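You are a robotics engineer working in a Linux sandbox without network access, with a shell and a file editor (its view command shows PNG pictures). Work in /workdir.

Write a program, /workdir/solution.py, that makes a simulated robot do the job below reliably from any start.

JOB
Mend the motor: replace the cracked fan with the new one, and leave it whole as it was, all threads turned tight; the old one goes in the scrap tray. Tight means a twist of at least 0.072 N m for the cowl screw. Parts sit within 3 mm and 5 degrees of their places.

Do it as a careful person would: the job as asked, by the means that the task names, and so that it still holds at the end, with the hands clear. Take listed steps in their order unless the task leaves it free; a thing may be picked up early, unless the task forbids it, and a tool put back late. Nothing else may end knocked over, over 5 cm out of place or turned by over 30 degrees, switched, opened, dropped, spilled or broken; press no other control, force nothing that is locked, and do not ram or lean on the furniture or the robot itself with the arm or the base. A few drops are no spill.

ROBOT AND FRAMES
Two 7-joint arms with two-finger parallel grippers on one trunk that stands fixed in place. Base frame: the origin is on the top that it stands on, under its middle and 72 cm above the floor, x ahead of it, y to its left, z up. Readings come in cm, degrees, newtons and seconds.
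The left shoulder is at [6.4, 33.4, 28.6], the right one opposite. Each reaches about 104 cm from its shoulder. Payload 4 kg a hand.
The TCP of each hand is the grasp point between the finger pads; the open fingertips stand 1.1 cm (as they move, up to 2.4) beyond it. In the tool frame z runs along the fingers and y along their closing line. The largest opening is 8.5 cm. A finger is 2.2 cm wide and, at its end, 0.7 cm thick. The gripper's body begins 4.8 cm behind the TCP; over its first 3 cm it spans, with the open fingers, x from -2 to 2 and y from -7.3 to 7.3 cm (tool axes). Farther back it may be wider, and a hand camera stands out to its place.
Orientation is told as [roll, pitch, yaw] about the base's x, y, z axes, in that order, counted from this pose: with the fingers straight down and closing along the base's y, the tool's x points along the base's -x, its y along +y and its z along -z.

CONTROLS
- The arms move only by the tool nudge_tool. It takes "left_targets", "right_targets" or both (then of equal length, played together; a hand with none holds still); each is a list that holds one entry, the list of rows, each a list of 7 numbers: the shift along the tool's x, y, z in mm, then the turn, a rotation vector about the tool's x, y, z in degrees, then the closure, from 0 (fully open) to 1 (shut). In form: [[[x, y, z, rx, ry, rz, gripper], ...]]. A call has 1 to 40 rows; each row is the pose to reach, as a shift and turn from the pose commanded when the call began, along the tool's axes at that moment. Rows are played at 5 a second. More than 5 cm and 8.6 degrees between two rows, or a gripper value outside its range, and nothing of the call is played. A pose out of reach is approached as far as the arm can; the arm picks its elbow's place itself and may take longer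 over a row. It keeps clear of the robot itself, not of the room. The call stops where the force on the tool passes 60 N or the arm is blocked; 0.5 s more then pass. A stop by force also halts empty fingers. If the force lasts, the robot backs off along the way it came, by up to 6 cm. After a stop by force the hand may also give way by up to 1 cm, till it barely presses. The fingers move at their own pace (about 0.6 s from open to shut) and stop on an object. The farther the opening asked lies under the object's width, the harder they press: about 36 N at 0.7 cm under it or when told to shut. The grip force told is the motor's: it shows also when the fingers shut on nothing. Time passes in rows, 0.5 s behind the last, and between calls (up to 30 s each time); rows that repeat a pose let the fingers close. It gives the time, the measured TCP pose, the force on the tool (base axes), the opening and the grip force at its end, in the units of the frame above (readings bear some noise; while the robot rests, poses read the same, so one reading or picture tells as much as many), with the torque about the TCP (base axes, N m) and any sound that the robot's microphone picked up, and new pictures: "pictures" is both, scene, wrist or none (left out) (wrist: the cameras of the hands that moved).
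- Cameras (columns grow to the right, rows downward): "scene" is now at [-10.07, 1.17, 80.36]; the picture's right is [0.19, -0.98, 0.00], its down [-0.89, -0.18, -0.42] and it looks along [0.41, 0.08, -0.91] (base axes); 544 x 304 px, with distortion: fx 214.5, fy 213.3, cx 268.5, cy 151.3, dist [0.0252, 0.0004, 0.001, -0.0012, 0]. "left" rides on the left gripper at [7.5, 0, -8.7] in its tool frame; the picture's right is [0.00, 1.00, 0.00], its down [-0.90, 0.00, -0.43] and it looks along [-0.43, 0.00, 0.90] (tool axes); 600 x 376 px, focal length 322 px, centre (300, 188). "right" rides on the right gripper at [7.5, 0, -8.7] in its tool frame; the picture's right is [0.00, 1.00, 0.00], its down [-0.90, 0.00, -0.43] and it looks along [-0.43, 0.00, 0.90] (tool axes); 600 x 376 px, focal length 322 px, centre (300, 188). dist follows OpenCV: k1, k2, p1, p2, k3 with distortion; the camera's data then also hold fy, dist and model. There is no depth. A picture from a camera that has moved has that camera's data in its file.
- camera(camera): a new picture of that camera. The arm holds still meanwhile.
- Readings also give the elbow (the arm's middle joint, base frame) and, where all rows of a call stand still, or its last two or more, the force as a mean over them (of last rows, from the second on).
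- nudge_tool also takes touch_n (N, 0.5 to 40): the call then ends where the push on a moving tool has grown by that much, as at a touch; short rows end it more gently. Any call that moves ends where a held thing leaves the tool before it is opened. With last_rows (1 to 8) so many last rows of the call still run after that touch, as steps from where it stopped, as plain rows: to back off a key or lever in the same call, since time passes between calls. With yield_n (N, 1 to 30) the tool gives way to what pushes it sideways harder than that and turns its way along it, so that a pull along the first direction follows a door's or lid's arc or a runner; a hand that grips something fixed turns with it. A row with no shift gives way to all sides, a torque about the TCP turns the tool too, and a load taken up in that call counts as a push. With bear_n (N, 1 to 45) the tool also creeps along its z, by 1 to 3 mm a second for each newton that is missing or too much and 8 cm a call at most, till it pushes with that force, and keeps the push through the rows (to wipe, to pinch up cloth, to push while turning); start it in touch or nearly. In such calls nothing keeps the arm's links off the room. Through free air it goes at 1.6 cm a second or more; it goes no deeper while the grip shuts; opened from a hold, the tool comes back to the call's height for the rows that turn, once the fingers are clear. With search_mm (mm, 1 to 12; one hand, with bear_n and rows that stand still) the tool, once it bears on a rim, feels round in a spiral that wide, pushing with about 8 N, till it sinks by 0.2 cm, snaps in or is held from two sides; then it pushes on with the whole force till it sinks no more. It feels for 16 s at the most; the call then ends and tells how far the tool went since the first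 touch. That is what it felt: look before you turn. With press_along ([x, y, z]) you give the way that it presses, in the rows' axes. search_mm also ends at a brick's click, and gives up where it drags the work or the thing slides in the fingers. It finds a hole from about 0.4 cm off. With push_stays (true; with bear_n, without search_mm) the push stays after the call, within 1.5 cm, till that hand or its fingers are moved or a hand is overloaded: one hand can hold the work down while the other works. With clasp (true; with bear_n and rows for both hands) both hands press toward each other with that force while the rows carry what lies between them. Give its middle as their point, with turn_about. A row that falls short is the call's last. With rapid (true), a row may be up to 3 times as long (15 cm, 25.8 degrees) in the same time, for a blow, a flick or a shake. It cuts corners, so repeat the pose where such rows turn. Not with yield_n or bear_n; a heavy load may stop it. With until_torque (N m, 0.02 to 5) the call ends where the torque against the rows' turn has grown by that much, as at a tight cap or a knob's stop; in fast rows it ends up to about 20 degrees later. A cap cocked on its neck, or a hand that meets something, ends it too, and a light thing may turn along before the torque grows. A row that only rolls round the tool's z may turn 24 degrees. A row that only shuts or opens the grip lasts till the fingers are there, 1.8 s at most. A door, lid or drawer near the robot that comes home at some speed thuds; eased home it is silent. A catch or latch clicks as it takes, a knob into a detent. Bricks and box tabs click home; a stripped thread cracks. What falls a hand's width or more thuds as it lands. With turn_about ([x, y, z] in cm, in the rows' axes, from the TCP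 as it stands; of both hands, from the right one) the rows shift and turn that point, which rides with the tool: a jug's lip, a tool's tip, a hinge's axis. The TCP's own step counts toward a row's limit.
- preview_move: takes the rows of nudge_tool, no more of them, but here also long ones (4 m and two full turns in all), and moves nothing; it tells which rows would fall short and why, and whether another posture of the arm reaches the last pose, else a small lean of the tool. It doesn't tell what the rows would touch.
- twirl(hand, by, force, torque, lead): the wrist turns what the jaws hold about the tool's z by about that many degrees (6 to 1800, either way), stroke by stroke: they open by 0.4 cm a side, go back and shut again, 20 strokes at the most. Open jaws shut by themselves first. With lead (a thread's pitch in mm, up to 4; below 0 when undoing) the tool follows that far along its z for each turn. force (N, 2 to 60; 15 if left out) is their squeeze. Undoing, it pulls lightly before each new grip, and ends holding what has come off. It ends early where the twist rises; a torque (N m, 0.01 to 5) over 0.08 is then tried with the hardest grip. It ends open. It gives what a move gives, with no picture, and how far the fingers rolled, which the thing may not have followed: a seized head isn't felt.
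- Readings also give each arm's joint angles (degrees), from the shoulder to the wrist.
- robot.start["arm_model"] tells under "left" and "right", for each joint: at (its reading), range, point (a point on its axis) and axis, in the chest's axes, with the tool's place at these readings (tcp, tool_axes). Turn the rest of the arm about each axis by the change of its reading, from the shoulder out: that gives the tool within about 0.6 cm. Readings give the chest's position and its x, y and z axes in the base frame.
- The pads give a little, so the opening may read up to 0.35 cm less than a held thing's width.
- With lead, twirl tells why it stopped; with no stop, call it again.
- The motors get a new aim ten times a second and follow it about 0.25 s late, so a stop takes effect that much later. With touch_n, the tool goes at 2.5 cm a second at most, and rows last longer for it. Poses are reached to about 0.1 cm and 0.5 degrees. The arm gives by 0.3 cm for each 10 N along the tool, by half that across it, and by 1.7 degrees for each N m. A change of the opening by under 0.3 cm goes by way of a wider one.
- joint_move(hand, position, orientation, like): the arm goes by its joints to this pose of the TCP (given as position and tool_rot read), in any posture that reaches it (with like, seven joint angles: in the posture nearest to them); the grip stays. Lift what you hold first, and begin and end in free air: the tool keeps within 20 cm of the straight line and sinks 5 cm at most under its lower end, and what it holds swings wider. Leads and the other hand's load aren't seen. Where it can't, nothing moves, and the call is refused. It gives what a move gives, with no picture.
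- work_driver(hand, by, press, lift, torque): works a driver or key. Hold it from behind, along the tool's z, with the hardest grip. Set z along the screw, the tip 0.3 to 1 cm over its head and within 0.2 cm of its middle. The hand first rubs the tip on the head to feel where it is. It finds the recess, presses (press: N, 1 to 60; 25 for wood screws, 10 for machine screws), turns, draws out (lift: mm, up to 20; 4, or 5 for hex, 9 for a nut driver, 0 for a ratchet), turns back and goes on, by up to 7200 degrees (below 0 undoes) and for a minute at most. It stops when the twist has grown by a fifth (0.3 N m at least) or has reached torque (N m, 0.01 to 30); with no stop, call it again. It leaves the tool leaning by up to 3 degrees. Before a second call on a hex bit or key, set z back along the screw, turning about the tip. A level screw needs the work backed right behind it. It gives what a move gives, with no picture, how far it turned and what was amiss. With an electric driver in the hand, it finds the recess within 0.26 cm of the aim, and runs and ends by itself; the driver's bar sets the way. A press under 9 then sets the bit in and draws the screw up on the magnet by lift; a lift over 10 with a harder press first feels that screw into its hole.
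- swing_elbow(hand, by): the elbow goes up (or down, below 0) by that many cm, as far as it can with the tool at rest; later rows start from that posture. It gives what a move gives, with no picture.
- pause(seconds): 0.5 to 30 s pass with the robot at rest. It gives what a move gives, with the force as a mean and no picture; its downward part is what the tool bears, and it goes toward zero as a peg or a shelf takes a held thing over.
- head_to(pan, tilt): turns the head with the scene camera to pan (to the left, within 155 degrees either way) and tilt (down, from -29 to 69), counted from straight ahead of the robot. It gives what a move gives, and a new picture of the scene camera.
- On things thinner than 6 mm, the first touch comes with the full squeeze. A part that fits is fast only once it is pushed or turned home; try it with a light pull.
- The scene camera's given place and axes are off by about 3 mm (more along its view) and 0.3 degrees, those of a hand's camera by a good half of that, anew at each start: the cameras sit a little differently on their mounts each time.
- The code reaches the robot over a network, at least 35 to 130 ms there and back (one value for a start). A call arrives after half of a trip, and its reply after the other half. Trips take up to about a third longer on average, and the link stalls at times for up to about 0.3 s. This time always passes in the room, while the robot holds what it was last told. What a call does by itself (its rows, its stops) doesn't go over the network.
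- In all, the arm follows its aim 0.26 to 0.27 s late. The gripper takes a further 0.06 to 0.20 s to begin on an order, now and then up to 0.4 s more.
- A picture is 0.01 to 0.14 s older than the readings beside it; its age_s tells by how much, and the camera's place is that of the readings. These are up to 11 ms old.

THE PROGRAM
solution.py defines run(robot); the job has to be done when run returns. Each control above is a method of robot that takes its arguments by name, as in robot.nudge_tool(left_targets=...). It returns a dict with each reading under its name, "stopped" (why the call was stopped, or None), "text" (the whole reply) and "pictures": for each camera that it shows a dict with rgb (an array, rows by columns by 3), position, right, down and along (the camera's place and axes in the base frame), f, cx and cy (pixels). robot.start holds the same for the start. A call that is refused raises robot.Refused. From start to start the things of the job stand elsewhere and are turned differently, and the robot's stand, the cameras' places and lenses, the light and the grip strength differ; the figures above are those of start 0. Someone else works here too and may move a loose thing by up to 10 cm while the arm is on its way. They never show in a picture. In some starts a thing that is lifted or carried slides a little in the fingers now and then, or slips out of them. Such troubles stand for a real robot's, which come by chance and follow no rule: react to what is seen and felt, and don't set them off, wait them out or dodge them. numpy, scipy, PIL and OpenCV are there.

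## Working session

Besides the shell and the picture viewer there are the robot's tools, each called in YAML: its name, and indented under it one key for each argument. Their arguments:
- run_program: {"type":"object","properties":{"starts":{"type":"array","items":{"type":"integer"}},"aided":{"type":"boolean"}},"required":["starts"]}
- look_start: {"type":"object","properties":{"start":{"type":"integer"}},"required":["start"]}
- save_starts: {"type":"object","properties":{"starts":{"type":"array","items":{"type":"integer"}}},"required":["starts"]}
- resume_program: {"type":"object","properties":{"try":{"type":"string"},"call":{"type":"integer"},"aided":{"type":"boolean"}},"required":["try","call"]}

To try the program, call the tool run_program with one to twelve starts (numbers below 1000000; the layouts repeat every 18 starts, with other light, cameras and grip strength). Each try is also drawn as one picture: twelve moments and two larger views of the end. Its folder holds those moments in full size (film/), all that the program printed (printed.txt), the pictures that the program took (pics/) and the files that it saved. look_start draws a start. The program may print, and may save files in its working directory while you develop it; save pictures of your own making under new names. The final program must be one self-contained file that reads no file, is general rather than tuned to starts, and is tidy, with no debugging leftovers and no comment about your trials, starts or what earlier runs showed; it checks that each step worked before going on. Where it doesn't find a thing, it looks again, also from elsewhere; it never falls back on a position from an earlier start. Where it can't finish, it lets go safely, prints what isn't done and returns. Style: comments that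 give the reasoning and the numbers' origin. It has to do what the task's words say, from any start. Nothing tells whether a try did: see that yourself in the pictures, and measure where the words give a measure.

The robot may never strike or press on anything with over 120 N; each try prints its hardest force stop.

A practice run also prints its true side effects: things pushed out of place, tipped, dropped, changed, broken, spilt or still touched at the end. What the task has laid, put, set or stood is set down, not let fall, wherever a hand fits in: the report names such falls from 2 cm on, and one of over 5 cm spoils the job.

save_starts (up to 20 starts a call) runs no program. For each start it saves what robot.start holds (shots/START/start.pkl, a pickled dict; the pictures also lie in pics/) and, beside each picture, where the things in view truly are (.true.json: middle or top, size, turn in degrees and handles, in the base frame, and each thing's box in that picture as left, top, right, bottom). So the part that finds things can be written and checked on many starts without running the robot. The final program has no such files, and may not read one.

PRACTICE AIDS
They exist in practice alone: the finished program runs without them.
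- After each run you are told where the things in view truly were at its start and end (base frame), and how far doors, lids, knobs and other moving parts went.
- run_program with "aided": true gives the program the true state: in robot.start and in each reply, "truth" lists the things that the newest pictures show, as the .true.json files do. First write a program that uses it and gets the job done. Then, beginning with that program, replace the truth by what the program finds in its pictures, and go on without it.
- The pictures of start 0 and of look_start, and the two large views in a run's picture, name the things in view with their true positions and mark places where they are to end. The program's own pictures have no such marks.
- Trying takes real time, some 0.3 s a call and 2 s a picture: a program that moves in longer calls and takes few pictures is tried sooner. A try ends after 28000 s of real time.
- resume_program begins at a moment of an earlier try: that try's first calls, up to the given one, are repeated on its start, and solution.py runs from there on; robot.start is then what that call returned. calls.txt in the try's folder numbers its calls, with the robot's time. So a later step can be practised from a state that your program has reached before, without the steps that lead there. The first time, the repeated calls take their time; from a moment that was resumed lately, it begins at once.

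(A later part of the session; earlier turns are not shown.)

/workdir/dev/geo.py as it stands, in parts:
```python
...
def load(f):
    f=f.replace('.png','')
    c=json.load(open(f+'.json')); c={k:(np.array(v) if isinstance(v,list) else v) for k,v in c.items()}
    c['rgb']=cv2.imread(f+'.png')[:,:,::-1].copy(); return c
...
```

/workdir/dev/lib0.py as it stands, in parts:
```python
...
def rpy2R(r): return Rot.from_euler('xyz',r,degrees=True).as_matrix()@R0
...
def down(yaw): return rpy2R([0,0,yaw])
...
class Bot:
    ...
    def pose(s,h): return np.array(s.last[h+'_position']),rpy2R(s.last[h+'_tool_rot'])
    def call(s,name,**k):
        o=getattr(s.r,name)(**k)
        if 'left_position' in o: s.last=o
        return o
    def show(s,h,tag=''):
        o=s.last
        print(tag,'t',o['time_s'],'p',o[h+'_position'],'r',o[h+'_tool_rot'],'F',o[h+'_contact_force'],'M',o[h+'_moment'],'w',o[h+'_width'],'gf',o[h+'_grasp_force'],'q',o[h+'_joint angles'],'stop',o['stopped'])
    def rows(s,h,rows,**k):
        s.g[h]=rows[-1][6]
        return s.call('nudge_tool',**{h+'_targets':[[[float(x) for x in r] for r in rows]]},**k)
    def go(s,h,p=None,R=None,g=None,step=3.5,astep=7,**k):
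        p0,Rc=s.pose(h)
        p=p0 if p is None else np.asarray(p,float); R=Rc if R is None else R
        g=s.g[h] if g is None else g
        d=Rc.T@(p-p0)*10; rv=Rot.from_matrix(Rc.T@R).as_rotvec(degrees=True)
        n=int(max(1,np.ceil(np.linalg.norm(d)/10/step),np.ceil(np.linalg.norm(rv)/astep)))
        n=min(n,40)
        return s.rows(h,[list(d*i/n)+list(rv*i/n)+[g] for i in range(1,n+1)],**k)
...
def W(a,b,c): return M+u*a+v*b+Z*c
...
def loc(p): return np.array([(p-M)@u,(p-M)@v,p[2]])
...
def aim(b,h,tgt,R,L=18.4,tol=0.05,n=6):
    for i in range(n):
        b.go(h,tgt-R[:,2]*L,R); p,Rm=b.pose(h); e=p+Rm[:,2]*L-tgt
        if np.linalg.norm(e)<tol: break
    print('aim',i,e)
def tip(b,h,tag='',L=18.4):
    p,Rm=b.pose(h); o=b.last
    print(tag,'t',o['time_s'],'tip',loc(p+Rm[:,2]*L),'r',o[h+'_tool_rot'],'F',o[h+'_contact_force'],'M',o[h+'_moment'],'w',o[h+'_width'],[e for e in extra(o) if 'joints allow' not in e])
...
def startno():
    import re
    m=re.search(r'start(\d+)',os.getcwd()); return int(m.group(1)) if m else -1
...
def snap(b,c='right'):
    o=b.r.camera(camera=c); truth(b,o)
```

run_program:
  starts: [0,18,36,54,72,90,108,126]
  aided: true

```text
start 0: the program ran to its end; ended at 146 s after 35 calls; force stops 0; side effects: ret driver power is still touched; picture: runs/011_start0/film.png
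truly, at the start (base frame, cm): new fan middle [25.9, 0.1, 1.1], turned -24.0 degrees; fan cowl middle [37.5, 12.0, 14.7], turned 45.0 degrees; cowl screw middle [33.4, 7.9, 12.5], turned 45.0 degrees; cowl screw middle [41.6, 16.1, 12.5], turned 45.0 degrees; cracked fan middle [37.5, 12.0, 14.0], turned 45.0 degrees; scrap tray top [10.1, 13.0, 0.4], turned -26.0 degrees; electric cross screwdriver middle [51.5, 36.2, 15.9], turned 45.0 degrees; way bar (green end pushed in: it drives in; red: o middle [51.2, 36.5, 10.8], slid to -0.5 (shut -0.5, open 0.5); leaflet middle [34.4, 47.5, 13.3], turned 34.0 degrees
truly, at the end (base frame, cm): new fan middle [25.9, 0.1, 1.1], turned -24.0 degrees; fan cowl middle [37.5, 12.0, 14.7], turned 45.0 degrees; cowl screw middle [33.3, 7.9, 13.0], turned -81.0 degrees; cowl screw middle [41.6, 16.1, 12.5], turned 45.0 degrees; cracked fan middle [37.5, 12.0, 14.0], turned 45.0 degrees; scrap tray top [10.1, 13.0, 0.4], turned -26.0 degrees; electric cross screwdriver middle [33.2, 8.0, 31.0], turned 111.0 degrees; electric cross screwdriver shaft middle [33.2, 8.0, 20.6], turned to 4128.6 degrees (shut 0.0, open 360.0); way bar (green end pushed in: it drives in; red: o middle [32.7, 7.8, 25.9], slid to -0.5 (shut -0.5, open 0.5); scrap tray middle [10.1, 13.0, 2.0], turned 64.0 degrees
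truly, parts that move: way bar (green end pushed in: it drives in; red: o slides from -5 (shut) to 5 (open) mm: -5 at the start, -5 to -5 on the way, -5 at the end; electric cross screwdriver shaft turns from 0 (shut) to 360 (open) degrees: 3293.6 at the start, 3293.6 to 4128.6 on the way, 4128.6 at the end
aim 5 [-0.06 -0.03 -0.05]
aim 5 [-0.05  0.04 -0.01]
aim 2 [-0.01  0.    0.03]
 t 31.1 tip [-5.81  0.01 13.83] r [0.0, 0.0, 135.0] F [0.7, -0.2, -3.4] M [-0.01, 0.03, -0.03] w 4.24 []
touch t 33.4 tip [-5.84  0.09 13.48] r [0.0, -0.1, 135.0] F [-0.8, -0.6, -2.8] M [0.02, 0.0, -0.01] w 4.24 ["stopped in row 8 (left hand): the force on the tool changed by as much as was asked; the commanded pose now lies on the row's line, as far along as the tool got"]
bear t 40.0 tip [-5.84  0.06 13.8 ] r [0.0, -0.2, 134.9] F [-0.9, 1.8, 8.4] M [0.3, 0.32, -0.03] w 4.24 []
    cowl screw [33.4, 7.9, 13.0] 96.0 0
    cowl screw [41.6, 16.1, 12.5] 45.0 0
aim 5 [-0.05 -0.06  0.02]
wd t 140.7 tip [-5.91  0.12 14.08] r [0.2, -0.2, -159.2] F [0.0, 0.4, -2.7] M [0.01, -0.04, 0.0] w 4.22 ['turned: 0.0', 'stopped: the bit has found no recess']
    cowl screw [33.3, 7.9, 13.0] -81.0 0
    cowl screw [41.6, 16.1, 12.5] 45.0 0
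up t 145.4 tip [-5.94  0.14 16.12] r [0.3, -0.1, -159.2] F [0.4, 0.0, -2.7] M [0.0, -0.01, -0.01] w 4.22 []
    cowl screw [33.3, 7.9, 13.0] -81.0 0
    cowl screw [41.6, 16.1, 12.5] 45.0 0

start 18: the program ran to its end; ended at 141 s after 32 calls; force stops 0; side effects: ret driver power is still touched; picture: runs/011_start18/film.png
truly, at the start (base frame, cm): new fan middle [25.9, 0.1, 1.1], turned -24.0 degrees; fan cowl middle [37.5, 12.0, 14.7], turned 45.0 degrees; cowl screw middle [33.4, 7.9, 12.5], turned 45.0 degrees; cowl screw middle [41.6, 16.1, 12.5], turned 45.0 degrees; cracked fan middle [37.5, 12.0, 14.0], turned 45.0 degrees; scrap tray top [10.1, 13.0, 0.4], turned -26.0 degrees; electric cross screwdriver middle [51.5, 36.2, 15.9], turned 45.0 degrees; way bar (green end pushed in: it drives in; red: o middle [51.2, 36.5, 10.8], slid to -0.5 (shut -0.5, open 0.5); leaflet middle [34.4, 47.5, 13.3], turned 34.0 degrees
truly, at the end (base frame, cm): new fan middle [25.9, 0.1, 1.1], turned -24.0 degrees; fan cowl middle [37.5, 12.0, 14.7], turned 45.0 degrees; cowl screw middle [33.3, 8.0, 13.0], turned 123.0 degrees; cowl screw middle [41.6, 16.1, 12.5], turned 45.0 degrees; cracked fan middle [37.5, 12.0, 14.0], turned 45.0 degrees; scrap tray top [10.1, 13.0, 0.4], turned -26.0 degrees; electric cross screwdriver middle [33.2, 8.0, 30.8], turned -21.0 degrees; electric cross screwdriver shaft middle [33.3, 7.9, 20.4], turned to 5545.1 degrees (shut 0.0, open 360.0); way bar (green end pushed in: it drives in; red: o middle [33.4, 8.4, 25.7], slid to -0.5 (shut -0.5, open 0.5); scrap tray middle [10.1, 13.0, 2.0], turned 64.0 degrees
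truly, parts that move: way bar (green end pushed in: it drives in; red: o slides from -5 (shut) to 5 (open) mm: -5 at the start, -5 to -5 on the way, -5 at the end; electric cross screwdriver shaft turns from 0 (shut) to 360 (open) degrees: -0 at the start, -0 to 5545.1 on the way, 5545.1 at the end
aim 0 [-0.01  0.03  0.  ]
aim 4 [-0.03  0.04  0.  ]
aim 5 [ 0.02  0.01 -0.09]
 t 26.8 tip [-5.78 -0.01 13.71] r [-0.3, 0.0, 135.2] F [-0.1, 0.4, -4.1] M [0.01, -0.03, 0.0] w 4.22 []
touch t 28.3 tip [-5.67 -0.01 13.61] r [-0.3, 0.0, 135.2] F [-0.5, 0.1, -3.0] M [-0.02, 0.0, -0.01] w 4.22 ["stopped in row 4 (left hand): the force on the tool changed by as much as was asked; the commanded pose now lies on the row's line, as far along as the tool got"]
bear t 34.9 tip [-5.6   0.04 14.09] r [-0.2, -0.2, 135.2] F [-0.9, 1.7, 8.6] M [0.3, 0.19, -0.01] w 4.22 []
    cowl screw [33.4, 7.9, 13.0] -139.0 0
    cowl screw [41.6, 16.1, 12.5] 45.0 0
aim 5 [-0.1  -0.05 -0.06]
wd t 135.8 tip [-5.75  0.13 13.95] r [-0.5, -0.2, 68.9] F [-0.5, 0.4, -3.2] M [0.0, -0.01, 0.01] w 4.22 ['turned: 0.0', 'stopped: the bit has found no recess']
    cowl screw [33.3, 8.0, 13.0] 124.0 0
    cowl screw [41.6, 16.1, 12.5] 45.0 0
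up t 140.5 tip [-5.76  0.12 15.95] r [-0.4, -0.2, 68.9] F [1.2, 0.5, -4.3] M [-0.01, 0.0, 0.02] w 4.22 []
    cowl screw [33.3, 8.0, 13.0] 123.0 0
    cowl screw [41.6, 16.1, 12.5] 45.0 0

start 36: the program ran to its end; ended at 54 s after 32 calls; force stops 0; side effects: ret driver power is still touched; picture: runs/011_start36/film.png
truly, at the start (base frame, cm): new fan middle [25.9, 0.1, 1.1], turned -24.0 degrees; fan cowl middle [37.5, 12.0, 14.7], turned 45.0 degrees; cowl screw middle [33.4, 7.9, 12.5], turned 45.0 degrees; cowl screw middle [41.6, 16.1, 12.5], turned 45.0 degrees; cracked fan middle [37.5, 12.0, 14.0], turned 45.0 degrees; scrap tray top [10.1, 13.0, 0.4], turned -26.0 degrees; electric cross screwdriver middle [51.5, 36.2, 15.9], turned 45.0 degrees; way bar (green end pushed in: it drives in; red: o middle [51.2, 36.5, 10.8], slid to -0.5 (shut -0.5, open 0.5); leaflet middle [34.4, 47.5, 13.3], turned 34.0 degrees; electric cross screwdriver shaft middle [51.6, 36.1, 5.5], turned to -0.0 degrees (shut 0.0, open 360.0)
truly, at the end (base frame, cm): new fan middle [25.9, 0.1, 1.1], turned -24.0 degrees; fan cowl middle [37.5, 12.0, 14.7], turned 45.0 degrees; cowl screw middle [33.4, 8.0, 13.0], turned -94.0 degrees; cowl screw middle [41.6, 16.1, 12.5], turned 45.0 degrees; cracked fan middle [37.5, 12.0, 14.0], turned 45.0 degrees; scrap tray top [10.1, 13.0, 0.4], turned -26.0 degrees; electric cross screwdriver middle [33.4, 7.8, 30.6], turned 165.0 degrees; electric cross screwdriver shaft middle [33.4, 7.9, 20.2], turned to 3706.2 degrees (shut 0.0, open 360.0); way bar (green end pushed in: it drives in; red: o middle [33.3, 7.4, 25.5], slid to -0.5 (shut -0.5, open 0.5); scrap tray middle [10.1, 13.0, 2.0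], turned 64.0 degrees
truly, parts that move: way bar (green end pushed in: it drives in; red: o slides from -5 (shut) to 5 (open) mm: -5 at the start, -5 to -5 on the way, -5 at the end; electric cross screwdriver shaft turns from 0 (shut) to 360 (open) degrees: -0 at the start, -0 to 3706.2 on the way, 3706.2 at the end
aim 5 [ 0.03 -0.09  0.07]
aim 5 [-0.03 -0.04 -0.09]
aim 5 [ 0.01  0.03 -0.01]
 t 32.2 tip [-5.77  0.02 13.79] r [-0.1, 0.1, 134.9] F [-1.0, 0.5, -3.1] M [-0.02, -0.04, -0.01] w 4.25 []
touch t 34.3 tip [-5.83  0.04 13.47] r [0.0, 0.1, 134.9] F [-0.2, 0.5, -3.2] M [-0.04, 0.04, 0.01] w 4.25 ["stopped in row 7 (left hand): the force on the tool changed by as much as was asked; the commanded pose now lies on the row's line, as far along as the tool got"]
bear t 40.9 tip [-5.84  0.02 13.84] r [-0.1, -0.1, 134.9] F [-1.2, -0.1, 8.8] M [0.12, 0.11, 0.0] w 4.25 []
    cowl screw [33.4, 7.9, 13.0] -143.0 0
    cowl screw [41.6, 16.1, 12.5] 45.0 0
bear4 t 42.8 tip [-5.8   0.03 13.83] r [0.1, -0.1, 134.9] F [0.1, -0.7, 3.6] M [-0.04, 0.05, 0.0] w 4.25 []
roll t 49.4 tip [-5.74  0.04 13.84] r [0.0, 0.1, -105.3] F [-1.1, 0.6, -0.9] M [-0.05, 0.01, -0.01] w 4.18 []
    cowl screw [33.4, 8.0, 13.0] -93.0 0
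    cowl screw [41.6, 16.1, 12.5] 45.0 0
up t 54.1 tip [-5.76  0.01 15.72] r [0.0, 0.1, -105.3] F [0.6, -0.1, -2.9] M [0.0, 0.02, 0.01] w 4.18 []
    cowl screw [33.4, 8.0, 13.0] -94.0 0
    cowl screw [41.6, 16.1, 12.5] 45.0 0

start 54: the program ran to its end; ended at 79 s after 55 calls; force stops 0; side effects: ret driver power is still touched; picture: runs/011_start54/film.png
truly, at the start (base frame, cm): new fan middle [25.9, 0.1, 1.1], turned -24.0 degrees; fan cowl middle [37.5, 12.0, 14.7], turned 45.0 degrees; cowl screw middle [33.4, 7.9, 12.5], turned 45.0 degrees; cowl screw middle [41.6, 16.1, 12.5], turned 45.0 degrees; cracked fan middle [37.5, 12.0, 14.0], turned 45.0 degrees; scrap tray top [10.1, 13.0, 0.4], turned -26.0 degrees; electric cross screwdriver middle [51.5, 36.2, 15.9], turned 45.0 degrees; way bar (green end pushed in: it drives in; red: o middle [51.2, 36.5, 10.8], slid to -0.5 (shut -0.5, open 0.5); leaflet middle [34.4, 47.5, 13.3], turned 34.0 degrees; scrap tray middle [10.1, 13.0, 2.0], turned 64.0 degrees
truly, at the end (base frame, cm): new fan middle [25.9, 0.1, 1.1], turned -24.0 degrees; fan cowl middle [37.5, 12.0, 14.7], turned 45.0 degrees; cowl screw middle [33.4, 8.0, 13.0], turned 65.0 degrees; cowl screw middle [41.6, 16.1, 12.5], turned 45.0 degrees; cracked fan middle [37.5, 12.0, 14.0], turned 45.0 degrees; scrap tray top [10.1, 13.0, 0.4], turned -26.0 degrees; electric cross screwdriver middle [51.7, 26.1, 36.4], turned 45.0 degrees; way bar (green end pushed in: it drives in; red: o middle [51.3, 26.4, 31.4], slid to -0.5 (shut -0.5, open 0.5); electric cross screwdriver shaft middle [51.7, 26.1, 26.1], turned to 3621.5 degrees (shut 0.0, open 360.0); scrap tray middle [10.1, 13.0, 2.0], turned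 64.0 degrees; leaflet middle [34.4, 47.5, 13.3], turned 34.0 degrees
truly, parts that move: way bar (green end pushed in: it drives in; red: o slides from -5 (shut) to 5 (open) mm: -5 at the start, -5 to -5 on the way, -5 at the end; electric cross screwdriver shaft turns from 0 (shut) to 360 (open) degrees: 3378 at the start, 3378 to 3621.5 on the way, 3621.5 at the end
0.06]
aim 5 [-0.05 -0.04 -0.06]
aim 5 [-0.15 -0.17 -0.07]
 t 34.0 tip [-6.03 -0.01 13.73] r [0.4, -0.1, 135.0] F [0.2, -0.2, -3.0] M [0.0, 0.02, 0.02] w 4.27 []
touch t 35.9 tip [-6.04 -0.09 13.57] r [0.4, -0.2, 134.9] F [0.8, -0.2, -2.2] M [0.03, -0.01, -0.01] w 4.27 ["stopped in row 6 (left hand): the force on the tool changed by as much as was asked; the commanded pose now lies on the row's line, as far along as the tool got"]
bear t 42.6 tip [-5.77 -0.21 14.04] r [-0.1, 0.2, 135.1] F [-0.2, 0.9, 6.7] M [0.33, -0.04, 0.01] w 4.27 []
    cowl screw [33.4, 7.9, 13.0] -178.0 3
    cowl screw [41.6, 16.1, 12.5] 45.0 0
aim 5 [-0.1  -2.77  6.22]
aim 5 [-0.1  -2.77  8.72]
 t 63.6 p [33.02, 4.85, 24.22] r [4.3, -15.4, 59.7] F [-0.2, -0.5, 0.2] M [-0.03, 0.0, 0.01] w 1.89 gf 0.1 q [175.3, -39.7, 94.3, 105.1, 46.2, 60.4, 146.5] stop None
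    cowl screw [33.4, 8.0, 13.0] 65.0 0
    cowl screw [41.6, 16.1, 12.5] 45.0 0
 t 65.2 p [33.02, 4.85, 24.22] r [4.3, -15.4, 59.7] F [0.1, 0.7, -0.6] M [-0.01, -0.06, 0.01] w 0.0 gf 21.7 q [175.3, -39.7, 94.3, 105.1, 46.2, 60.4, 146.5] stop None
    cowl screw [33.4, 8.0, 13.0] 65.0 0
    cowl screw [41.6, 16.1, 12.5] 45.0 0
 t 67.1 p [32.95, 4.78, 24.43] r [4.3, -15.4, 59.7] F [0.2, -0.2, -1.4] M [-0.02, -0.02, -0.03] w 0.0 gf 21.3 q [175.1, -39.6, 94.0, 105.1, 46.0, 60.6, 146.6] stop None
 t 69.0 p [32.87, 4.71, 24.53] r [4.3, -15.4, 59.7] F [0.2, -0.9, -0.2] M [0.02, -0.01, -0.02] w 0.0 gf 20.8 q [174.8, -39.4, 93.7, 105.1, 45.8, 60.7, 146.6] stop None
 t 70.8 p [32.93, 4.61, 24.66] r [4.3, -15.4, 59.7] F [0.3, 0.5, -0.6] M [-0.02, 0.01, 0.01] w 0.0 gf 20.7 q [174.6, -39.4, 93.5, 105.0, 45.7, 60.9, 146.8] stop None
 t 72.6 p [32.94, 4.62, 24.75] r [4.3, -15.4, 59.7] F [1.1, -0.3, 0.2] M [0.02, 0.04, -0.02] w 0.0 gf 20.8 q [174.6, -39.4, 93.4, 104.9, 45.6, 61.1, 146.9] stop None
 t 74.5 p [32.87, 4.69, 24.86] r [4.3, -15.4, 59.7] F [0.2, 0.0, 0.3] M [0.01, -0.02, -0.02] w 0.0 gf 20.8 q [174.7, -39.3, 93.4, 104.8, 45.5, 61.2, 146.8] stop None
 t 76.3 p [32.87, 4.67, 25.0] r [4.3, -15.4, 59.7] F [-0.9, -0.3, -0.3] M [0.01, 0.01, 0.0] w 0.0 gf 21.1 q [174.5, -39.2, 93.2, 104.7, 45.4, 61.4, 146.9] stop None
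    cowl screw [33.4, 8.0, 13.0] 65.0 0
    cowl screw [41.6, 16.1, 12.5] 45.0 0
 t 79.1 p [32.67, 4.07, 26.88] r [4.3, -15.4, 59.7] F [-0.8, 0.3, 0.4] M [-0.02, 0.02, 0.01] w 0.0 gf 21.3 q [172.5, -38.1, 90.3, 103.4, 43.5, 64.0, 148.2] stop None
    cowl screw [33.4, 8.0, 13.0] 65.0 0
    cowl screw [41.6, 16.1, 12.5] 45.0 0

start 72: the program ran to its end; ended at 220 s after 33 calls; force stops 0; side effects: ret driver power is still touched; picture: runs/011_start72/film.png
truly, at the start (base frame, cm): new fan middle [25.9, 0.1, 1.1], turned -24.0 degrees; fan cowl middle [37.5, 12.0, 14.7], turned 45.0 degrees; cowl screw middle [33.4, 7.9, 12.5], turned 45.0 degrees; cowl screw middle [41.6, 16.1, 12.5], turned 45.0 degrees; cracked fan middle [37.5, 12.0, 14.0], turned 45.0 degrees; scrap tray top [10.1, 13.0, 0.4], turned -26.0 degrees; electric cross screwdriver middle [51.5, 36.2, 15.9], turned 45.0 degrees; way bar (green end pushed in: it drives in; red: o middle [51.2, 36.5, 10.8], slid to -0.5 (shut -0.5, open 0.5); leaflet middle [34.4, 47.5, 13.3], turned 34.0 degrees; scrap tray middle [10.1, 13.0, 2.0], turned 64.0 degrees
truly, at the end (base frame, cm): new fan middle [25.9, 0.1, 1.1], turned -24.0 degrees; fan cowl middle [37.5, 12.0, 14.7], turned 45.0 degrees; cowl screw middle [33.4, 8.0, 13.0], turned 146.0 degrees; cowl screw middle [41.6, 16.1, 12.5], turned 45.0 degrees; cracked fan middle [37.5, 12.0, 14.0], turned 45.0 degrees; scrap tray top [10.1, 13.0, 0.4], turned -26.0 degrees; electric cross screwdriver middle [33.2, 8.2, 31.0], turned 111.0 degrees; way bar (green end pushed in: it drives in; red: o middle [32.8, 8.0, 25.9], slid to -0.5 (shut -0.5, open 0.5); electric cross screwdriver shaft middle [33.3, 8.1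, 20.6], turned to 12993.3 degrees (shut 0.0, open 360.0); scrap tray middle [10.1, 13.0, 2.0], turned 64.0 degrees
truly, parts that move: way bar (green end pushed in: it drives in; red: o slides from -5 (shut) to 5 (open) mm: -5 at the start, -5 to -5 on the way, -5 at the end; electric cross screwdriver shaft turns from 0 (shut) to 360 (open) degrees: 12628.3 at the start, 12628.3 to 12993.3 on the way, 12993.3 at the end
aim 1 [ 0.01 -0.01  0.04]
aim 5 [ 0.03  0.03 -0.02]
aim 5 [-0.    0.08 -0.02]
wd t 114.7 tip [-5.77  0.09 13.97] r [0.4, 0.3, 134.8] F [0.0, 0.7, -3.0] M [-0.03, 0.01, -0.01] w 4.19 ['turned: 0.0', 'stopped: it comes no further out']
    cowl screw [33.4, 8.0, 13.0] 73.0 0
    cowl screw [41.6, 16.1, 12.5] 45.0 0
aim 5 [-0.03 -0.04 -0.04]
wd t 215.0 tip [-5.84  0.15 14.21] r [0.7, -0.2, -159.3] F [0.0, 0.1, -2.6] M [0.02, 0.02, -0.02] w 4.19 ['turned: 0.0', 'stopped: the bit has found no recess']
    cowl screw [33.4, 8.0, 13.0] 146.0 0
    cowl screw [41.6, 16.1, 12.5] 45.0 0
up t 219.7 tip [-5.79  0.17 16.23] r [0.7, -0.2, -159.3] F [0.1, 0.6, -3.2] M [0.0, -0.01, 0.0] w 4.19 []
    cowl screw [33.4, 8.0, 13.0] 146.0 0
    cowl screw [41.6, 16.1, 12.5] 45.0 0

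start 90: the program ran to its end; ended at 45 s after 31 calls; force stops 0; side effects: none; picture: runs/011_start90/film.png
truly, at the start (base frame, cm): new fan middle [25.9, 0.1, 1.1], turned -24.0 degrees; fan cowl middle [37.5, 12.0, 14.7], turned 45.0 degrees; cowl screw middle [33.4, 7.9, 12.5], turned 45.0 degrees; cowl screw middle [41.6, 16.1, 12.5], turned 45.0 degrees; cracked fan middle [37.5, 12.0, 14.0], turned 45.0 degrees; scrap tray top [10.1, 13.0, 0.4], turned -26.0 degrees; electric cross screwdriver middle [51.5, 36.2, 15.9], turned 45.0 degrees; way bar (green end pushed in: it drives in; red: o middle [51.2, 36.5, 10.8], slid to -0.5 (shut -0.5, open 0.5); leaflet middle [34.4, 47.5, 13.3], turned 34.0 degrees; electric cross screwdriver shaft middle [51.6, 36.1, 5.5], turned to -0.0 degrees (shut 0.0, open 360.0)
truly, at the end (base frame, cm): new fan middle [25.9, 0.1, 1.1], turned -24.0 degrees; fan cowl middle [37.5, 12.0, 14.7], turned 45.0 degrees; cowl screw middle [33.4, 7.9, 12.5], turned 45.0 degrees; cowl screw middle [41.6, 16.1, 12.5], turned 45.0 degrees; cracked fan middle [37.5, 12.0, 14.0], turned 45.0 degrees; scrap tray top [10.1, 13.0, 0.4], turned -26.0 degrees; electric cross screwdriver middle [51.5, 36.2, 15.9], turned 45.0 degrees; way bar (green end pushed in: it drives in; red: o middle [51.2, 36.5, 10.8], slid to -0.5 (shut -0.5, open 0.5); electric cross screwdriver shaft middle [51.6, 36.1, 5.5], turned to -0.0 degrees (shut 0.0, open 360.0); leaflet middle [34.4, 47.5, 13.3], turned 34.0 degrees; scrap tray middle [10.1, 13.0, 2.0], turned 64.0 degrees
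truly, parts that move: way bar (green end pushed in: it drives in; red: o slides from -5 (shut) to 5 (open) mm: -5 at the start, -5 to -5 on the way, -5 at the end; electric cross screwdriver shaft turns from 0 (shut) to 360 (open) degrees: -0 at the start, -0 to -0 on the way, -0 at the end
aim 5 [-3.97  5.13 10.64]
aim 5 [-4.32  5.18 15.11]
aim 5 [13.21 32.4   1.75]
 t 25.9 tip [26.46 13.57 15.55] r [-1.8, -2.1, 67.6] F [1.2, 0.5, 0.7] M [-0.05, 0.01, 0.01] w 0.0 ['left hand out of reach, approached as far as the arm can: row 1 (row 1: joint 6, 7 at its end (1 is at the shoulder); short by 3.3 cm and 6.0 degrees)']
touch t 30.4 tip [26.48 13.58 14.25] r [-1.7, -2.1, 67.6] F [-0.3, 0.4, 0.9] M [0.0, -0.03, 0.01] w 0.0 []
bear t 37.0 tip [26.88 13.44  6.18] r [-1.7, -2.1, 67.6] F [0.1, -0.4, -0.5] M [0.01, 0.0, 0.0] w 0.0 []
bear20 t 39.6 tip [27.02 13.28  0.19] r [-1.7, -2.0, 67.6] F [0.2, 0.0, -0.4] M [0.0, 0.01, -0.04] w 0.0 []
fast t 40.4 tip [26.95 13.23  2.23] r [-1.8, -2.1, 67.6] F [-0.4, 0.1, -0.3] M [0.02, -0.03, 0.03] w 0.0 []
    cowl screw [33.4, 7.9, 12.5] 45.0 0
    cowl screw [41.6, 16.1, 12.5] 45.0 0
up t 45.0 tip [26.88 13.44  4.22] r [-1.7, -2.1, 67.6] F [0.5, 0.4, 0.5] M [-0.03, 0.0, -0.01] w 0.0 []
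    cowl screw [33.4, 7.9, 12.5] 45.0 0
    cowl screw [41.6, 16.1, 12.5] 45.0 0

start 108: the program ran to its end; ended at 53 s after 40 calls; force stops 0; side effects: none; picture: runs/011_start108/film.png
truly, at the start (base frame, cm): new fan middle [25.9, 0.1, 1.1], turned -24.0 degrees; fan cowl middle [37.5, 12.0, 14.7], turned 45.0 degrees; cowl screw middle [33.4, 7.9, 12.5], turned 45.0 degrees; cowl screw middle [41.6, 16.1, 12.5], turned 45.0 degrees; cracked fan middle [37.5, 12.0, 14.0], turned 45.0 degrees; scrap tray top [10.1, 13.0, 0.4], turned -26.0 degrees; electric cross screwdriver middle [51.5, 36.2, 15.9], turned 45.0 degrees; way bar (green end pushed in: it drives in; red: o middle [51.2, 36.5, 10.8], slid to -0.5 (shut -0.5, open 0.5); leaflet middle [34.4, 47.5, 13.3], turned 34.0 degrees; scrap tray middle [10.1, 13.0, 2.0], turned 64.0 degrees
truly, at the end (base frame, cm): new fan middle [25.9, 0.1, 1.1], turned -24.0 degrees; fan cowl middle [37.5, 12.0, 14.7], turned 45.0 degrees; cowl screw middle [33.4, 7.9, 12.5], turned 45.0 degrees; cowl screw middle [41.6, 16.1, 12.5], turned 45.0 degrees; cracked fan middle [37.5, 12.0, 14.0], turned 45.0 degrees; scrap tray top [10.1, 13.0, 0.4], turned -26.0 degrees; electric cross screwdriver middle [51.6, 35.7, 15.9], turned -13.0 degrees; way bar (green end pushed in: it drives in; red: o middle [51.7, 36.4, 10.9], slid to -0.5 (shut -0.5, open 0.5); leaflet middle [34.4, 47.5, 13.3], turned 34.0 degrees; scrap tray middle [10.1, 13.0, 2.0], turned 64.0 degrees
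truly, parts that move: way bar (green end pushed in: it drives in; red: o slides from -5 (shut) to 5 (open) mm: -5 at the start, -5 to -5 on the way, -5 at the end
aim 5 [-4.51  2.89  7.76]
aim 5 [-4.71  2.97 12.71]
aim 5 [12.95 30.52 -0.45]
 t 26.2 tip [24.94 12.42 13.35] r [-1.7, -1.4, 68.2] F [-0.1, -0.1, -0.2] M [0.03, 0.0, -0.01] w 0.0 ['left hand out of reach, approached as far as the arm can: row 1 (row 1: joint 6, 7 at its end (1 is at the shoulder); short by 3.3 cm and 7.0 degrees)']
touch t 30.8 tip [25.09 12.45 12.07] r [-1.7, -1.4, 68.3] F [-0.3, 0.5, 0.1] M [0.01, 0.01, -0.01] w 0.0 []
bear t 37.3 tip [25.39 12.37  4.08] r [-1.7, -1.4, 68.2] F [-0.4, 0.1, -1.1] M [-0.01, 0.04, -0.01] w 0.0 []
bear10 t 39.1 tip [25.43 12.3   1.64] r [-1.7, -1.3, 68.3] F [0.4, -0.4, 0.9] M [0.02, -0.02, 0.02] w 0.0 []
    cowl screw [33.4, 7.9, 12.5] 45.0 0
    cowl screw [41.6, 16.1, 12.5] 45.0 0
bear9 t 41.0 tip [25.64 12.27  0.53] r [-2.4, -1.4, 68.3] F [-4.6, 2.7, 7.4] M [-0.33, -0.43, -0.01] w 0.0 []
    cowl screw [33.4, 7.9, 12.5] 45.0 0
    cowl screw [41.6, 16.1, 12.5] 45.0 0
bear8 t 42.8 tip [25.7  12.13  0.53] r [-2.6, -1.3, 68.3] F [-3.7, 2.9, 7.2] M [-0.29, -0.37, -0.03] w 0.0 []
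    cowl screw [33.4, 7.9, 12.5] 45.0 0
    cowl screw [41.6, 16.1, 12.5] 45.0 0
bear7 t 44.6 tip [25.65 12.14  0.52] r [-2.6, -1.3, 68.3] F [-5.1, 2.7, 7.1] M [-0.23, -0.36, 0.02] w 0.0 []
    cowl screw [33.4, 7.9, 12.5] 45.0 0
    cowl screw [41.6, 16.1, 12.5] 45.0 0
bear6 t 46.5 tip [25.72 12.21  0.56] r [-2.2, -1.4, 68.5] F [0.0, 3.8, 5.8] M [-0.23, -0.22, 0.13] w 0.0 []
    cowl screw [33.4, 7.9, 12.5] 45.0 0
    cowl screw [41.6, 16.1, 12.5] 45.0 0
bear5 t 48.4 tip [25.68 12.26  0.56] r [-2.1, -1.4, 68.5] F [-1.2, 4.5, 4.5] M [-0.24, -0.22, 0.09] w 0.0 []
    cowl screw [33.4, 7.9, 12.5] 45.0 0
    cowl screw [41.6, 16.1, 12.5] 45.0 0
up t 53.0 tip [25.47 12.4   2.4 ] r [-1.7, -1.4, 68.2] F [-0.5, -0.2, 0.6] M [-0.03, -0.02, 0.01] w 0.0 []
    cowl screw [33.4, 7.9, 12.5] 45.0 0
    cowl screw [41.6, 16.1, 12.5] 45.0 0

start 126: the program ran to its end; ended at 52 s after 31 calls; force stops 0; side effects: none; picture: runs/011_start126/film.png
truly, at the start (base frame, cm): new fan middle [25.9, 0.1, 1.1], turned -24.0 degrees; fan cowl middle [37.5, 12.0, 14.7], turned 45.0 degrees; cowl screw middle [33.4, 7.9, 12.5], turned 45.0 degrees; cracked fan middle [37.5, 12.0, 14.0], turned 45.0 degrees; scrap tray top [10.1, 13.0, 0.4], turned -26.0 degrees; electric cross screwdriver middle [51.5, 36.2, 15.9], turned 45.0 degrees; way bar (green end pushed in: it drives in; red: o middle [51.2, 36.5, 10.8], slid to -0.5 (shut -0.5, open 0.5); leaflet middle [34.4, 47.5, 13.3], turned 34.0 degrees; electric cross screwdriver shaft middle [51.6, 36.1, 5.5], turned to -0.0 degrees (shut 0.0, open 360.0)
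truly, at the end (base frame, cm): new fan middle [25.9, 0.1, 1.1], turned -24.0 degrees; fan cowl middle [37.5, 12.0, 14.7], turned 45.0 degrees; cowl screw middle [33.4, 7.9, 12.5], turned 45.0 degrees; cracked fan middle [37.5, 12.0, 14.0], turned 45.0 degrees; scrap tray top [10.1, 13.0, 0.4], turned -26.0 degrees; electric cross screwdriver middle [51.5, 36.2, 15.9], turned 45.0 degrees; way bar (green end pushed in: it drives in; red: o middle [51.2, 36.5, 10.8], slid to -0.5 (shut -0.5, open 0.5); leaflet middle [34.4, 47.5, 13.3], turned 34.0 degrees; scrap tray middle [10.1, 13.0, 2.0], turned 64.0 degrees
truly, parts that move: way bar (green end pushed in: it drives in; red: o slides from -5 (shut) to 5 (open) mm: -5 at the start, -5 to -5 on the way, -5 at the end; electric cross screwdriver shaft turns from 0 (shut) to 360 (open) degrees: -0 at the start, -0 to -0 on the way, -0 at the end
aim 5 [-4.26  4.52  6.19]
aim 5 [-4.5   4.67 11.16]
aim 5 [12.92 31.8  -1.87]
 t 26.1 tip [25.83 13.35 11.93] r [-2.1, -1.6, 71.4] F [0.4, 0.0, 0.7] M [-0.01, 0.02, -0.01] w 0.0 ['left hand out of reach, approached as far as the arm can: row 1 (row 1: joint 6, 7 at its end (1 is at the shoulder); short by 3.1 cm and 6.0 degrees)']
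touch t 30.7 tip [26.02 13.23 10.62] r [-2.1, -1.5, 71.4] F [0.4, -0.7, 0.1] M [0.0, -0.01, 0.01] w 0.0 []
bear t 37.3 tip [26.26 13.06  2.68] r [-2.1, -1.5, 71.4] F [0.4, -0.8, -0.2] M [0.02, -0.03, 0.0] w 0.0 []
bear2 t 39.1 tip [26.22 13.07  2.19] r [-2.1, -1.5, 71.4] F [0.5, 0.2, -0.1] M [-0.04, 0.01, 0.0] w 0.0 []
wiggle t 47.7 tip [26.12 13.    2.52] r [-2.1, -1.5, 71.4] F [-0.7, -0.5, 0.4] M [0.03, -0.03, -0.03] w 0.0 []
    cowl screw [33.4, 7.9, 12.5] 45.0 0
up t 52.3 tip [26.08 13.07  4.54] r [-2.1, -1.5, 71.4] F [-0.4, -0.3, -0.5] M [0.01, 0.03, 0.01] w 0.0 []
    cowl screw [33.4, 7.9, 12.5] 45.0 0
```

```bash
cd /workdir; cat > dev/kin.py <<'E'
import numpy as np, pickle, json
from scipy.spatial.transform import Rotation as Rot
from scipy.optimize import least_squares
import sys; sys.path.insert(0,'/workdir/dev')
from lib0 import down, rpy2R
class Kin:
    def __init__(s,start,h):
        m=start['arm_model'][h]; C=np.array(start['chest axes']).T; c=np.array(start['chest position'])
        s.q0=np.array(m['at']); s.rng=np.array(m['range']); s.pt=np.array(m['point'])@C.T+c
        s.ax=np.array(m['axis'])@C.T; s.ax/=np.linalg.norm(s.ax,axis=1)[:,None]
        s.tcp=C@np.array(m['tcp'])+c; s.R=rpy2R(start[h+'_tool_rot'])
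    def fk(s,q):
        R=np.eye(3); t=np.zeros(3); pts=[]
        Rs=Rot.from_rotvec(s.ax*np.radians(q-s.q0)[:,None]).as_matrix()
        for Ri,p in zip(Rs,s.pt):
            pts.append(R@p+t); t=t+R@(p-Ri@p); R=R@Ri
        return R@s.tcp+t,R@s.R,np.array(pts)
    def ik(s,p,R):
        b=np.degrees(np.arctan2(p[1]-s.pt[0,1],p[0]-s.pt[0,0]))
        yaw=np.degrees(np.arctan2(-R[0,1],R[1,1])); sg=np.sign(s.ax[0,2])
        q=np.array([sg*b,10,0,100,0,70,sg*((yaw-b)%360-180)]); q=np.clip(q,s.rng[:,0]+1,s.rng[:,1]-1)
        def res(q):
            pp,RR,_=s.fk(q); return np.r_[pp-p,Rot.from_matrix(RR@R.T).as_rotvec(degrees=True)*0.5,q[2]*0.003]
        r=least_squares(res,q,bounds=(s.rng[:,0],s.rng[:,1]),xtol=1e-5,ftol=1e-5)
        return r.x,np.linalg.norm(r.fun[:6])
def things(i):
    T={}
    for c in ['scene','left','right']:
        for t in json.load(open(f'/workdir/shots/{i}/pics/000_{c}.true.json'))['things']:
            T[t['name']]=t
    return T
if __name__=='__main__':
    np.set_printoptions(precision=0,suppress=True)
    for i in [0,2,1,4,10,11]:
        st=pickle.load(open(f'shots/{i}/start.pkl','rb')); T=things(i); k=Kin(st,'left'); kr=Kin(st,'right')
        M=np.array(T['fan cowl']['centre'])*[1,1,0]; a=T['fan cowl']['yaw']; u=np.array([np.cos(np.radians(a)),np.sin(np.radians(a)),0]); v=np.array([-u[1],u[0],0]); Z=np.array([0,0,1.])
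        print('layout',i,M,a)
        for n,p in [('driver',M+27*u+7.1*v+19.4*Z),('driver up',M+27*u+7.1*v+38*Z),('screw+',M+5.8*u+31.7*Z),('screw- up',M-5.8*u+38*Z),('screw-',M-5.8*u+31.7*Z),('rack',M+17*u-5*v+4*Z),('knob',M+16*Z),('fan',np.array(T['new fan']['centre'])+Z*2.5),('tray',np.array(T['scrap tray'].get('top',T['scrap tray'].get('centre')))*[1,1,0]+Z*4.5)]:
            b=np.degrees(np.arctan2(p[1]-33,p[0]-6)); q,e=k.ik(p,down(b+180))
            br=np.degrees(np.arctan2(p[1]+33,p[0]-6)); qr,er=kr.ik(p,down(br+180))
            print('  %-9s'%n,p,'bearing-yaw %4.0f'%((b-a+180)%360-180),q,'%.1f'%e,' right err %.1f'%er)
E
python3 dev/kin.py
```

```text
layout 0 [38. 12.  0.] 45.0
  driver    [52. 36. 19.] bearing-yaw  -41 [-4. 26.  0. 94. -0. 59.  0.] 0.0  right err 8.2
  driver up [52. 36. 38.] bearing-yaw  -41 [-4. 20.  0. 69. -0. 91.  0.] 0.0  right err 12.9
  screw+    [42. 16. 32.] bearing-yaw  -70 [25. 12.  0. 91. -0. 77.  0.] 0.0  right err 0.0
  screw- up [33.  8. 38.] bearing-yaw  -87 [42.  8.  0. 85. -0. 88.  0.] 0.0  right err 0.0
  screw-    [33.  8. 32.] bearing-yaw  -87 [42.  9.  0. 95. -0. 76.  0.] 0.0  right err 0.0
  rack      [53. 20.  4.] bearing-yaw  -60 [15. 43.  0. 98. -0. 39.  0.] 0.0  right err 0.0
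  knob      [38. 12. 16.] bearing-yaw  -79 [ 34.  20.  -0. 112.  -0.  48.   0.] 0.0  right err 0.0
  fan       [26.  0.  4.] bearing-yaw -104 [ 59.  36.  -0. 118.  -0.  26.   0.] 0.0  right err 0.0
  tray      [10. 13.  4.] bearing-yaw -123 [ 30.  61. -83. 145.  75.  63. -90.] 1.4  right err 0.0
layout 2 [44. 19.  0.] 45.0
  driver    [59. 43. 19.] bearing-yaw  -34 [-11.  36.   0.  77.  -0.  67.   0.] 0.0  right err 14.7
  driver up [59. 43. 38.] bearing-yaw  -34 [-11.  32.   0.  49.  -0.  99.   0.] 0.0  right err 18.9
  screw+    [49. 23. 32.] bearing-yaw  -58 [13. 18.  0. 83. -0. 79.  0.] 0.0  right err 3.4
  screw- up [40. 15. 38.] bearing-yaw  -73 [27. 10.  0. 82. -0. 88.  0.] 0.0  right err 0.0
  screw-    [40. 15. 32.] bearing-yaw  -73 [27. 11.  0. 92. -0. 77.  0.] 0.0  right err 0.0
  rack      [60. 28.  4.] bearing-yaw  -51 [ 6. 48.  0. 85. -0. 47.  0.] 0.0  right err 5.4
  knob      [44. 19. 16.] bearing-yaw  -65 [ 20.  24.   0. 106.  -0.  50.   0.] 0.0  right err 0.0
  fan       [30. 10.  4.] bearing-yaw  -89 [ 44.  32.  -0. 128.  -0.  19.   0.] 0.0  right err 0.0
  tray      [12. 13.  4.] bearing-yaw -119 [ 25.  59. -81. 145.  76.  60. -90.] 0.8  right err 0.0
layout 1 [26. 44.  0.] -135.0
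  driver    [12. 20. 19.] bearing-yaw   71 [ -26.   36. -126.  141.   31.   66.  -56.] 0.0  right err 0.0
  driver up [12. 20. 38.] bearing-yaw   71 [ 64. -24.  -0. 111.   0.  94.   0.] 0.0  right err 0.0
  screw+    [22. 40. 32.] bearing-yaw  160 [-25. -18.  -0. 119.   0.  79.   0.] 0.0  right err 6.3
  screw- up [30. 49. 38.] bearing-yaw  168 [-33.  -3.  -0.  96.   0.  87.   0.] 0.0  right err 14.4
  screw-    [30. 49. 32.] bearing-yaw  168 [-33.  -2.  -0. 107.   0.  75.   0.] 0.0  right err 12.6
  rack      [11. 36.  4.] bearing-yaw  168 [-83.  59. -86. 145.  57.  64. -82.] 11.6  right err 0.0
  knob      [26. 44. 16.] bearing-yaw  165 [-30.   3.  -0. 135.   0.  41.   0.] 0.0  right err 5.9
  fan       [40. 57.  4.] bearing-yaw  170 [-36.  38.   0. 111.   0.  30.   0.] 0.0  right err 15.9
  tray      [61. 42.  4.] bearing-yaw  145 [-10.  49.   0.  82.   0.  49.   0.] 0.0  right err 13.5
layout 4 [23.  2.  0.] 135.0
  driver    [-1. 16. 19.] bearing-yaw  113 [  22.   27. -114.  136.   29.   59.  -42.] 0.0  right err 0.0
  driver up [-1. 16. 38.] bearing-yaw  113 [112. -18.  -0. 108.  -0.  91.   0.] 0.0  right err 0.0
  screw+    [19.  6. 32.] bearing-yaw  161 [ 64.  -1.  -0. 105.  -0.  75.   0.] 0.0  right err 0.0
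  screw- up [27. -2. 38.] bearing-yaw  166 [58. 13.  0. 78. -0. 89.  0.] 0.0  right err 0.0
  screw-    [27. -2. 32.] bearing-yaw  166 [58. 14.  0. 88. -0. 78.  0.] 0.0  right err 0.0
  rack      [15. 18.  4.] bearing-yaw  165 [ 11.  64. -85. 145.  73.  66. -90.] 3.3  right err 0.0
  knob      [23.  2. 16.] bearing-yaw  164 [ 61.  18.  -0. 116.  -0.  46.   0.] 0.0  right err 0.0
  fan       [ 42. -13.   4.] bearing-yaw  173 [52. 53.  0. 74. -0. 53.  0.] 0.0  right err 0.0
  tray      [ 16. -23.   4.] bearing-yaw  146 [79. 51.  0. 79. -0. 51.  0.] 0.0  right err 5.3
layout 10 [20.  6.  0.] 135.0
  driver    [-4. 20. 19.] bearing-yaw   97 [  38.   31. -118.  138.   31.   61.  -48.] 0.0  right err 0.0
  driver up [-4. 20. 38.] bearing-yaw   97 [128. -20.  -0. 109.  -0.  92.   0.] 0.0  right err 0.0
  screw+    [16. 10. 32.] bearing-yaw  158 [ 67.  -7.  -0. 111.  -0.  76.   0.] 0.0  right err 0.0
  screw- up [24.  2. 38.] bearing-yaw  165 [60.  6.  0. 86. -0. 87.  0.] 0.0  right err 0.0
  screw-    [24.  2. 32.] bearing-yaw  165 [60.  8.  0. 96. -0. 76.  0.] 0.0  right err 0.0
  rack      [11. 21.  4.] bearing-yaw  159 [ 16.  62. -85. 145.  67.  65. -87.] 6.6  right err 0.0
  knob      [20.  6. 16.] bearing-yaw  162 [ 63.  12.  -0. 124.  -0.  44.   0.] 0.0  right err 0.0
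  fan       [ 36. -13.   4.] bearing-yaw  168 [57. 49.  0. 85. -0. 46.  0.] 0.0  right err 0.0
  tray      [ 29. -28.   4.] bearing-yaw  155 [69. 60.  0. 56. -0. 64.  0.] 0.0  right err 0.0
layout 11 [16.  9.  0.] 135.0
  driver    [-8. 23. 19.] bearing-yaw   80 [  55.   30. -118.  138.   31.   61.  -47.] 0.0  right err 0.0
  driver up [-8. 23. 38.] bearing-yaw   80 [144. -20.  -0. 109.   0.  92.   1.] 0.0  right err 0.0
  screw+    [12. 13. 32.] bearing-yaw  152 [ 72. -14.  -0. 116.   0.  78.   0.] 0.0  right err 0.0
  screw- up [20.  5. 38.] bearing-yaw  162 [62.  0. -0. 93.  0. 87.  0.] 0.0  right err 0.0
  screw-    [20.  5. 32.] bearing-yaw  162 [ 62.   1.  -0. 103.   0.  75.   0.] 0.0  right err 0.0
  rack      [ 8. 25.  4.] bearing-yaw  147 [ 28.  60. -86. 145.  61.  65. -84.] 9.6  right err 0.0
  knob      [16.  9. 16.] bearing-yaw  158 [ 66.   7.  -0. 131.   0.  42.   0.] 0.0  right err 0.0
  fan       [29. -2.  4.] bearing-yaw  168 [ 57.  38.   0. 112.   0.  30.   0.] 0.0  right err 0.0
  tray      [ 19. -20.   4.] bearing-yaw  149 [76. 48.  0. 84.  0. 48.  0.] 0.0  right err 2.9
```

```bash
cd /workdir; cat >> dev/lib0.py <<'E'
def canon(b,h,p,yaw):
    sy=33 if h=='left' else -33; sg=-1 if h=='left' else 1
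    be=np.degrees(np.arctan2(p[1]-sy,p[0]-6))
    like=[sg*be,10,0,85,0,85,sg*((yaw-be)%360-180)]
    b.call('joint_move',hand=h,position=[float(x) for x in p],orientation=[0.,0.,float(yaw)],like=[float(x) for x in like])
def grab_driver(b,h='left',yaw=135):
    R=down(yaw)
    b.go('right',[30,-30,40])
    canon(b,h,W(15,0,40),yaw); b.show(h)
    b.go(h,W(27,7.1,30),R); aim(b,h,W(27,7.1,25),R,L=0,n=2); aim(b,h,W(27,7.1,19.4),R,L=0,n=3)
    b.rows(h,[[0]*6+[1]]*2); b.go(h,W(27,7.1,37),R)
def undo(b,h,x,n=30,yaw=135):
    R=down(yaw)
    b.go(h,W(x,0,37),R)
    aim(b,h,W(x,0,13.8),R); tip(b,h)
    b.rows(h,[[0,0,0,0,0,0,1]]*n,bear_n=12); tip(b,h,'bear')
    b.rows(h,[[0,0,0,0,0,0,1]]*4,bear_n=1)
    b.rows(h,[[0,0,-i*2,0,0,0,1] for i in range(1,6)]+[[0,0,-50,0,0,0,1]])
def put_driver(b,h,yaw=135):
    R=down(yaw)
    b.go(h,W(27,7.1,37),R); aim(b,h,W(27,7.1,8),R)
    b.go(h,W(27,7.1,19.0),R,touch_n=5); tip(b,h,'put'); b.rows(h,[[0]*7]*2); b.go(h,W(27,7.1,30),R)
def truth(b,o=None):
    o=o or b.last
    print('   ',[(t['name'],list(loc(np.array(t['centre'])).round(1).tolist()),t.get('yaw'),t.get('tilt')) for t in o.get('truth',[]) if t['name'] in('cowl screw','fan cowl','cracked fan','new fan')])
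E
cat dev/lib0.py > solution.py; cat >> solution.py <<'E'
def run(robot):
    k=startno()//18
    b=Bot(robot); h='left'; R=down(135)
    if k==2:
        canon(b,h,W(0,0,40),135); b.go(h,W(0,0,32),R)
        p0,R0_=b.pose(h)
        for ax in range(4):
            out=[]
            for sgn in [1]*6+[-1]*8+[1]*2:
                r=[0]*7; r[ax]=sgn*(0.4 if ax<3 else 0.1)
                b.rows(h,[r]); p,Rm=b.pose(h); d=R0_.T@(p-p0)*10; rv=Rot.from_matrix(R0_.T@Rm).as_rotvec(degrees=True)
                out.append(np.r_[d,rv])
            print('axis',ax); print('\n'.join(' '.join('%4.1f'%x for x in row) for row in np.array(out).T[:5]))
        return
    grab_driver(b)
    undo(b,h,5.8); undo(b,h,-5.8); put_driver(b,h)
    b.go(h,W(0,-4,30),R); snap(b,h)
    b.go(h,W(0,0,22),R,g=0.5); aim(b,h,W(0,0,18.4),R,L=0); snap(b,h)
    b.rows(h,[[0]*6+[1]]*2); b.show(h); snap(b,h)
    for i in range(4):
        b.rows(h,[[0,0,-j*1,0,0,0,1] for j in [1,2,3,3,3]]); tip(b,h,'lift',L=0)
    snap(b,h)
    b.go(h,W(0,0,26),R); tip(b,h,'lift',L=0); snap(b,h)
E
```

```text
(no output)
```

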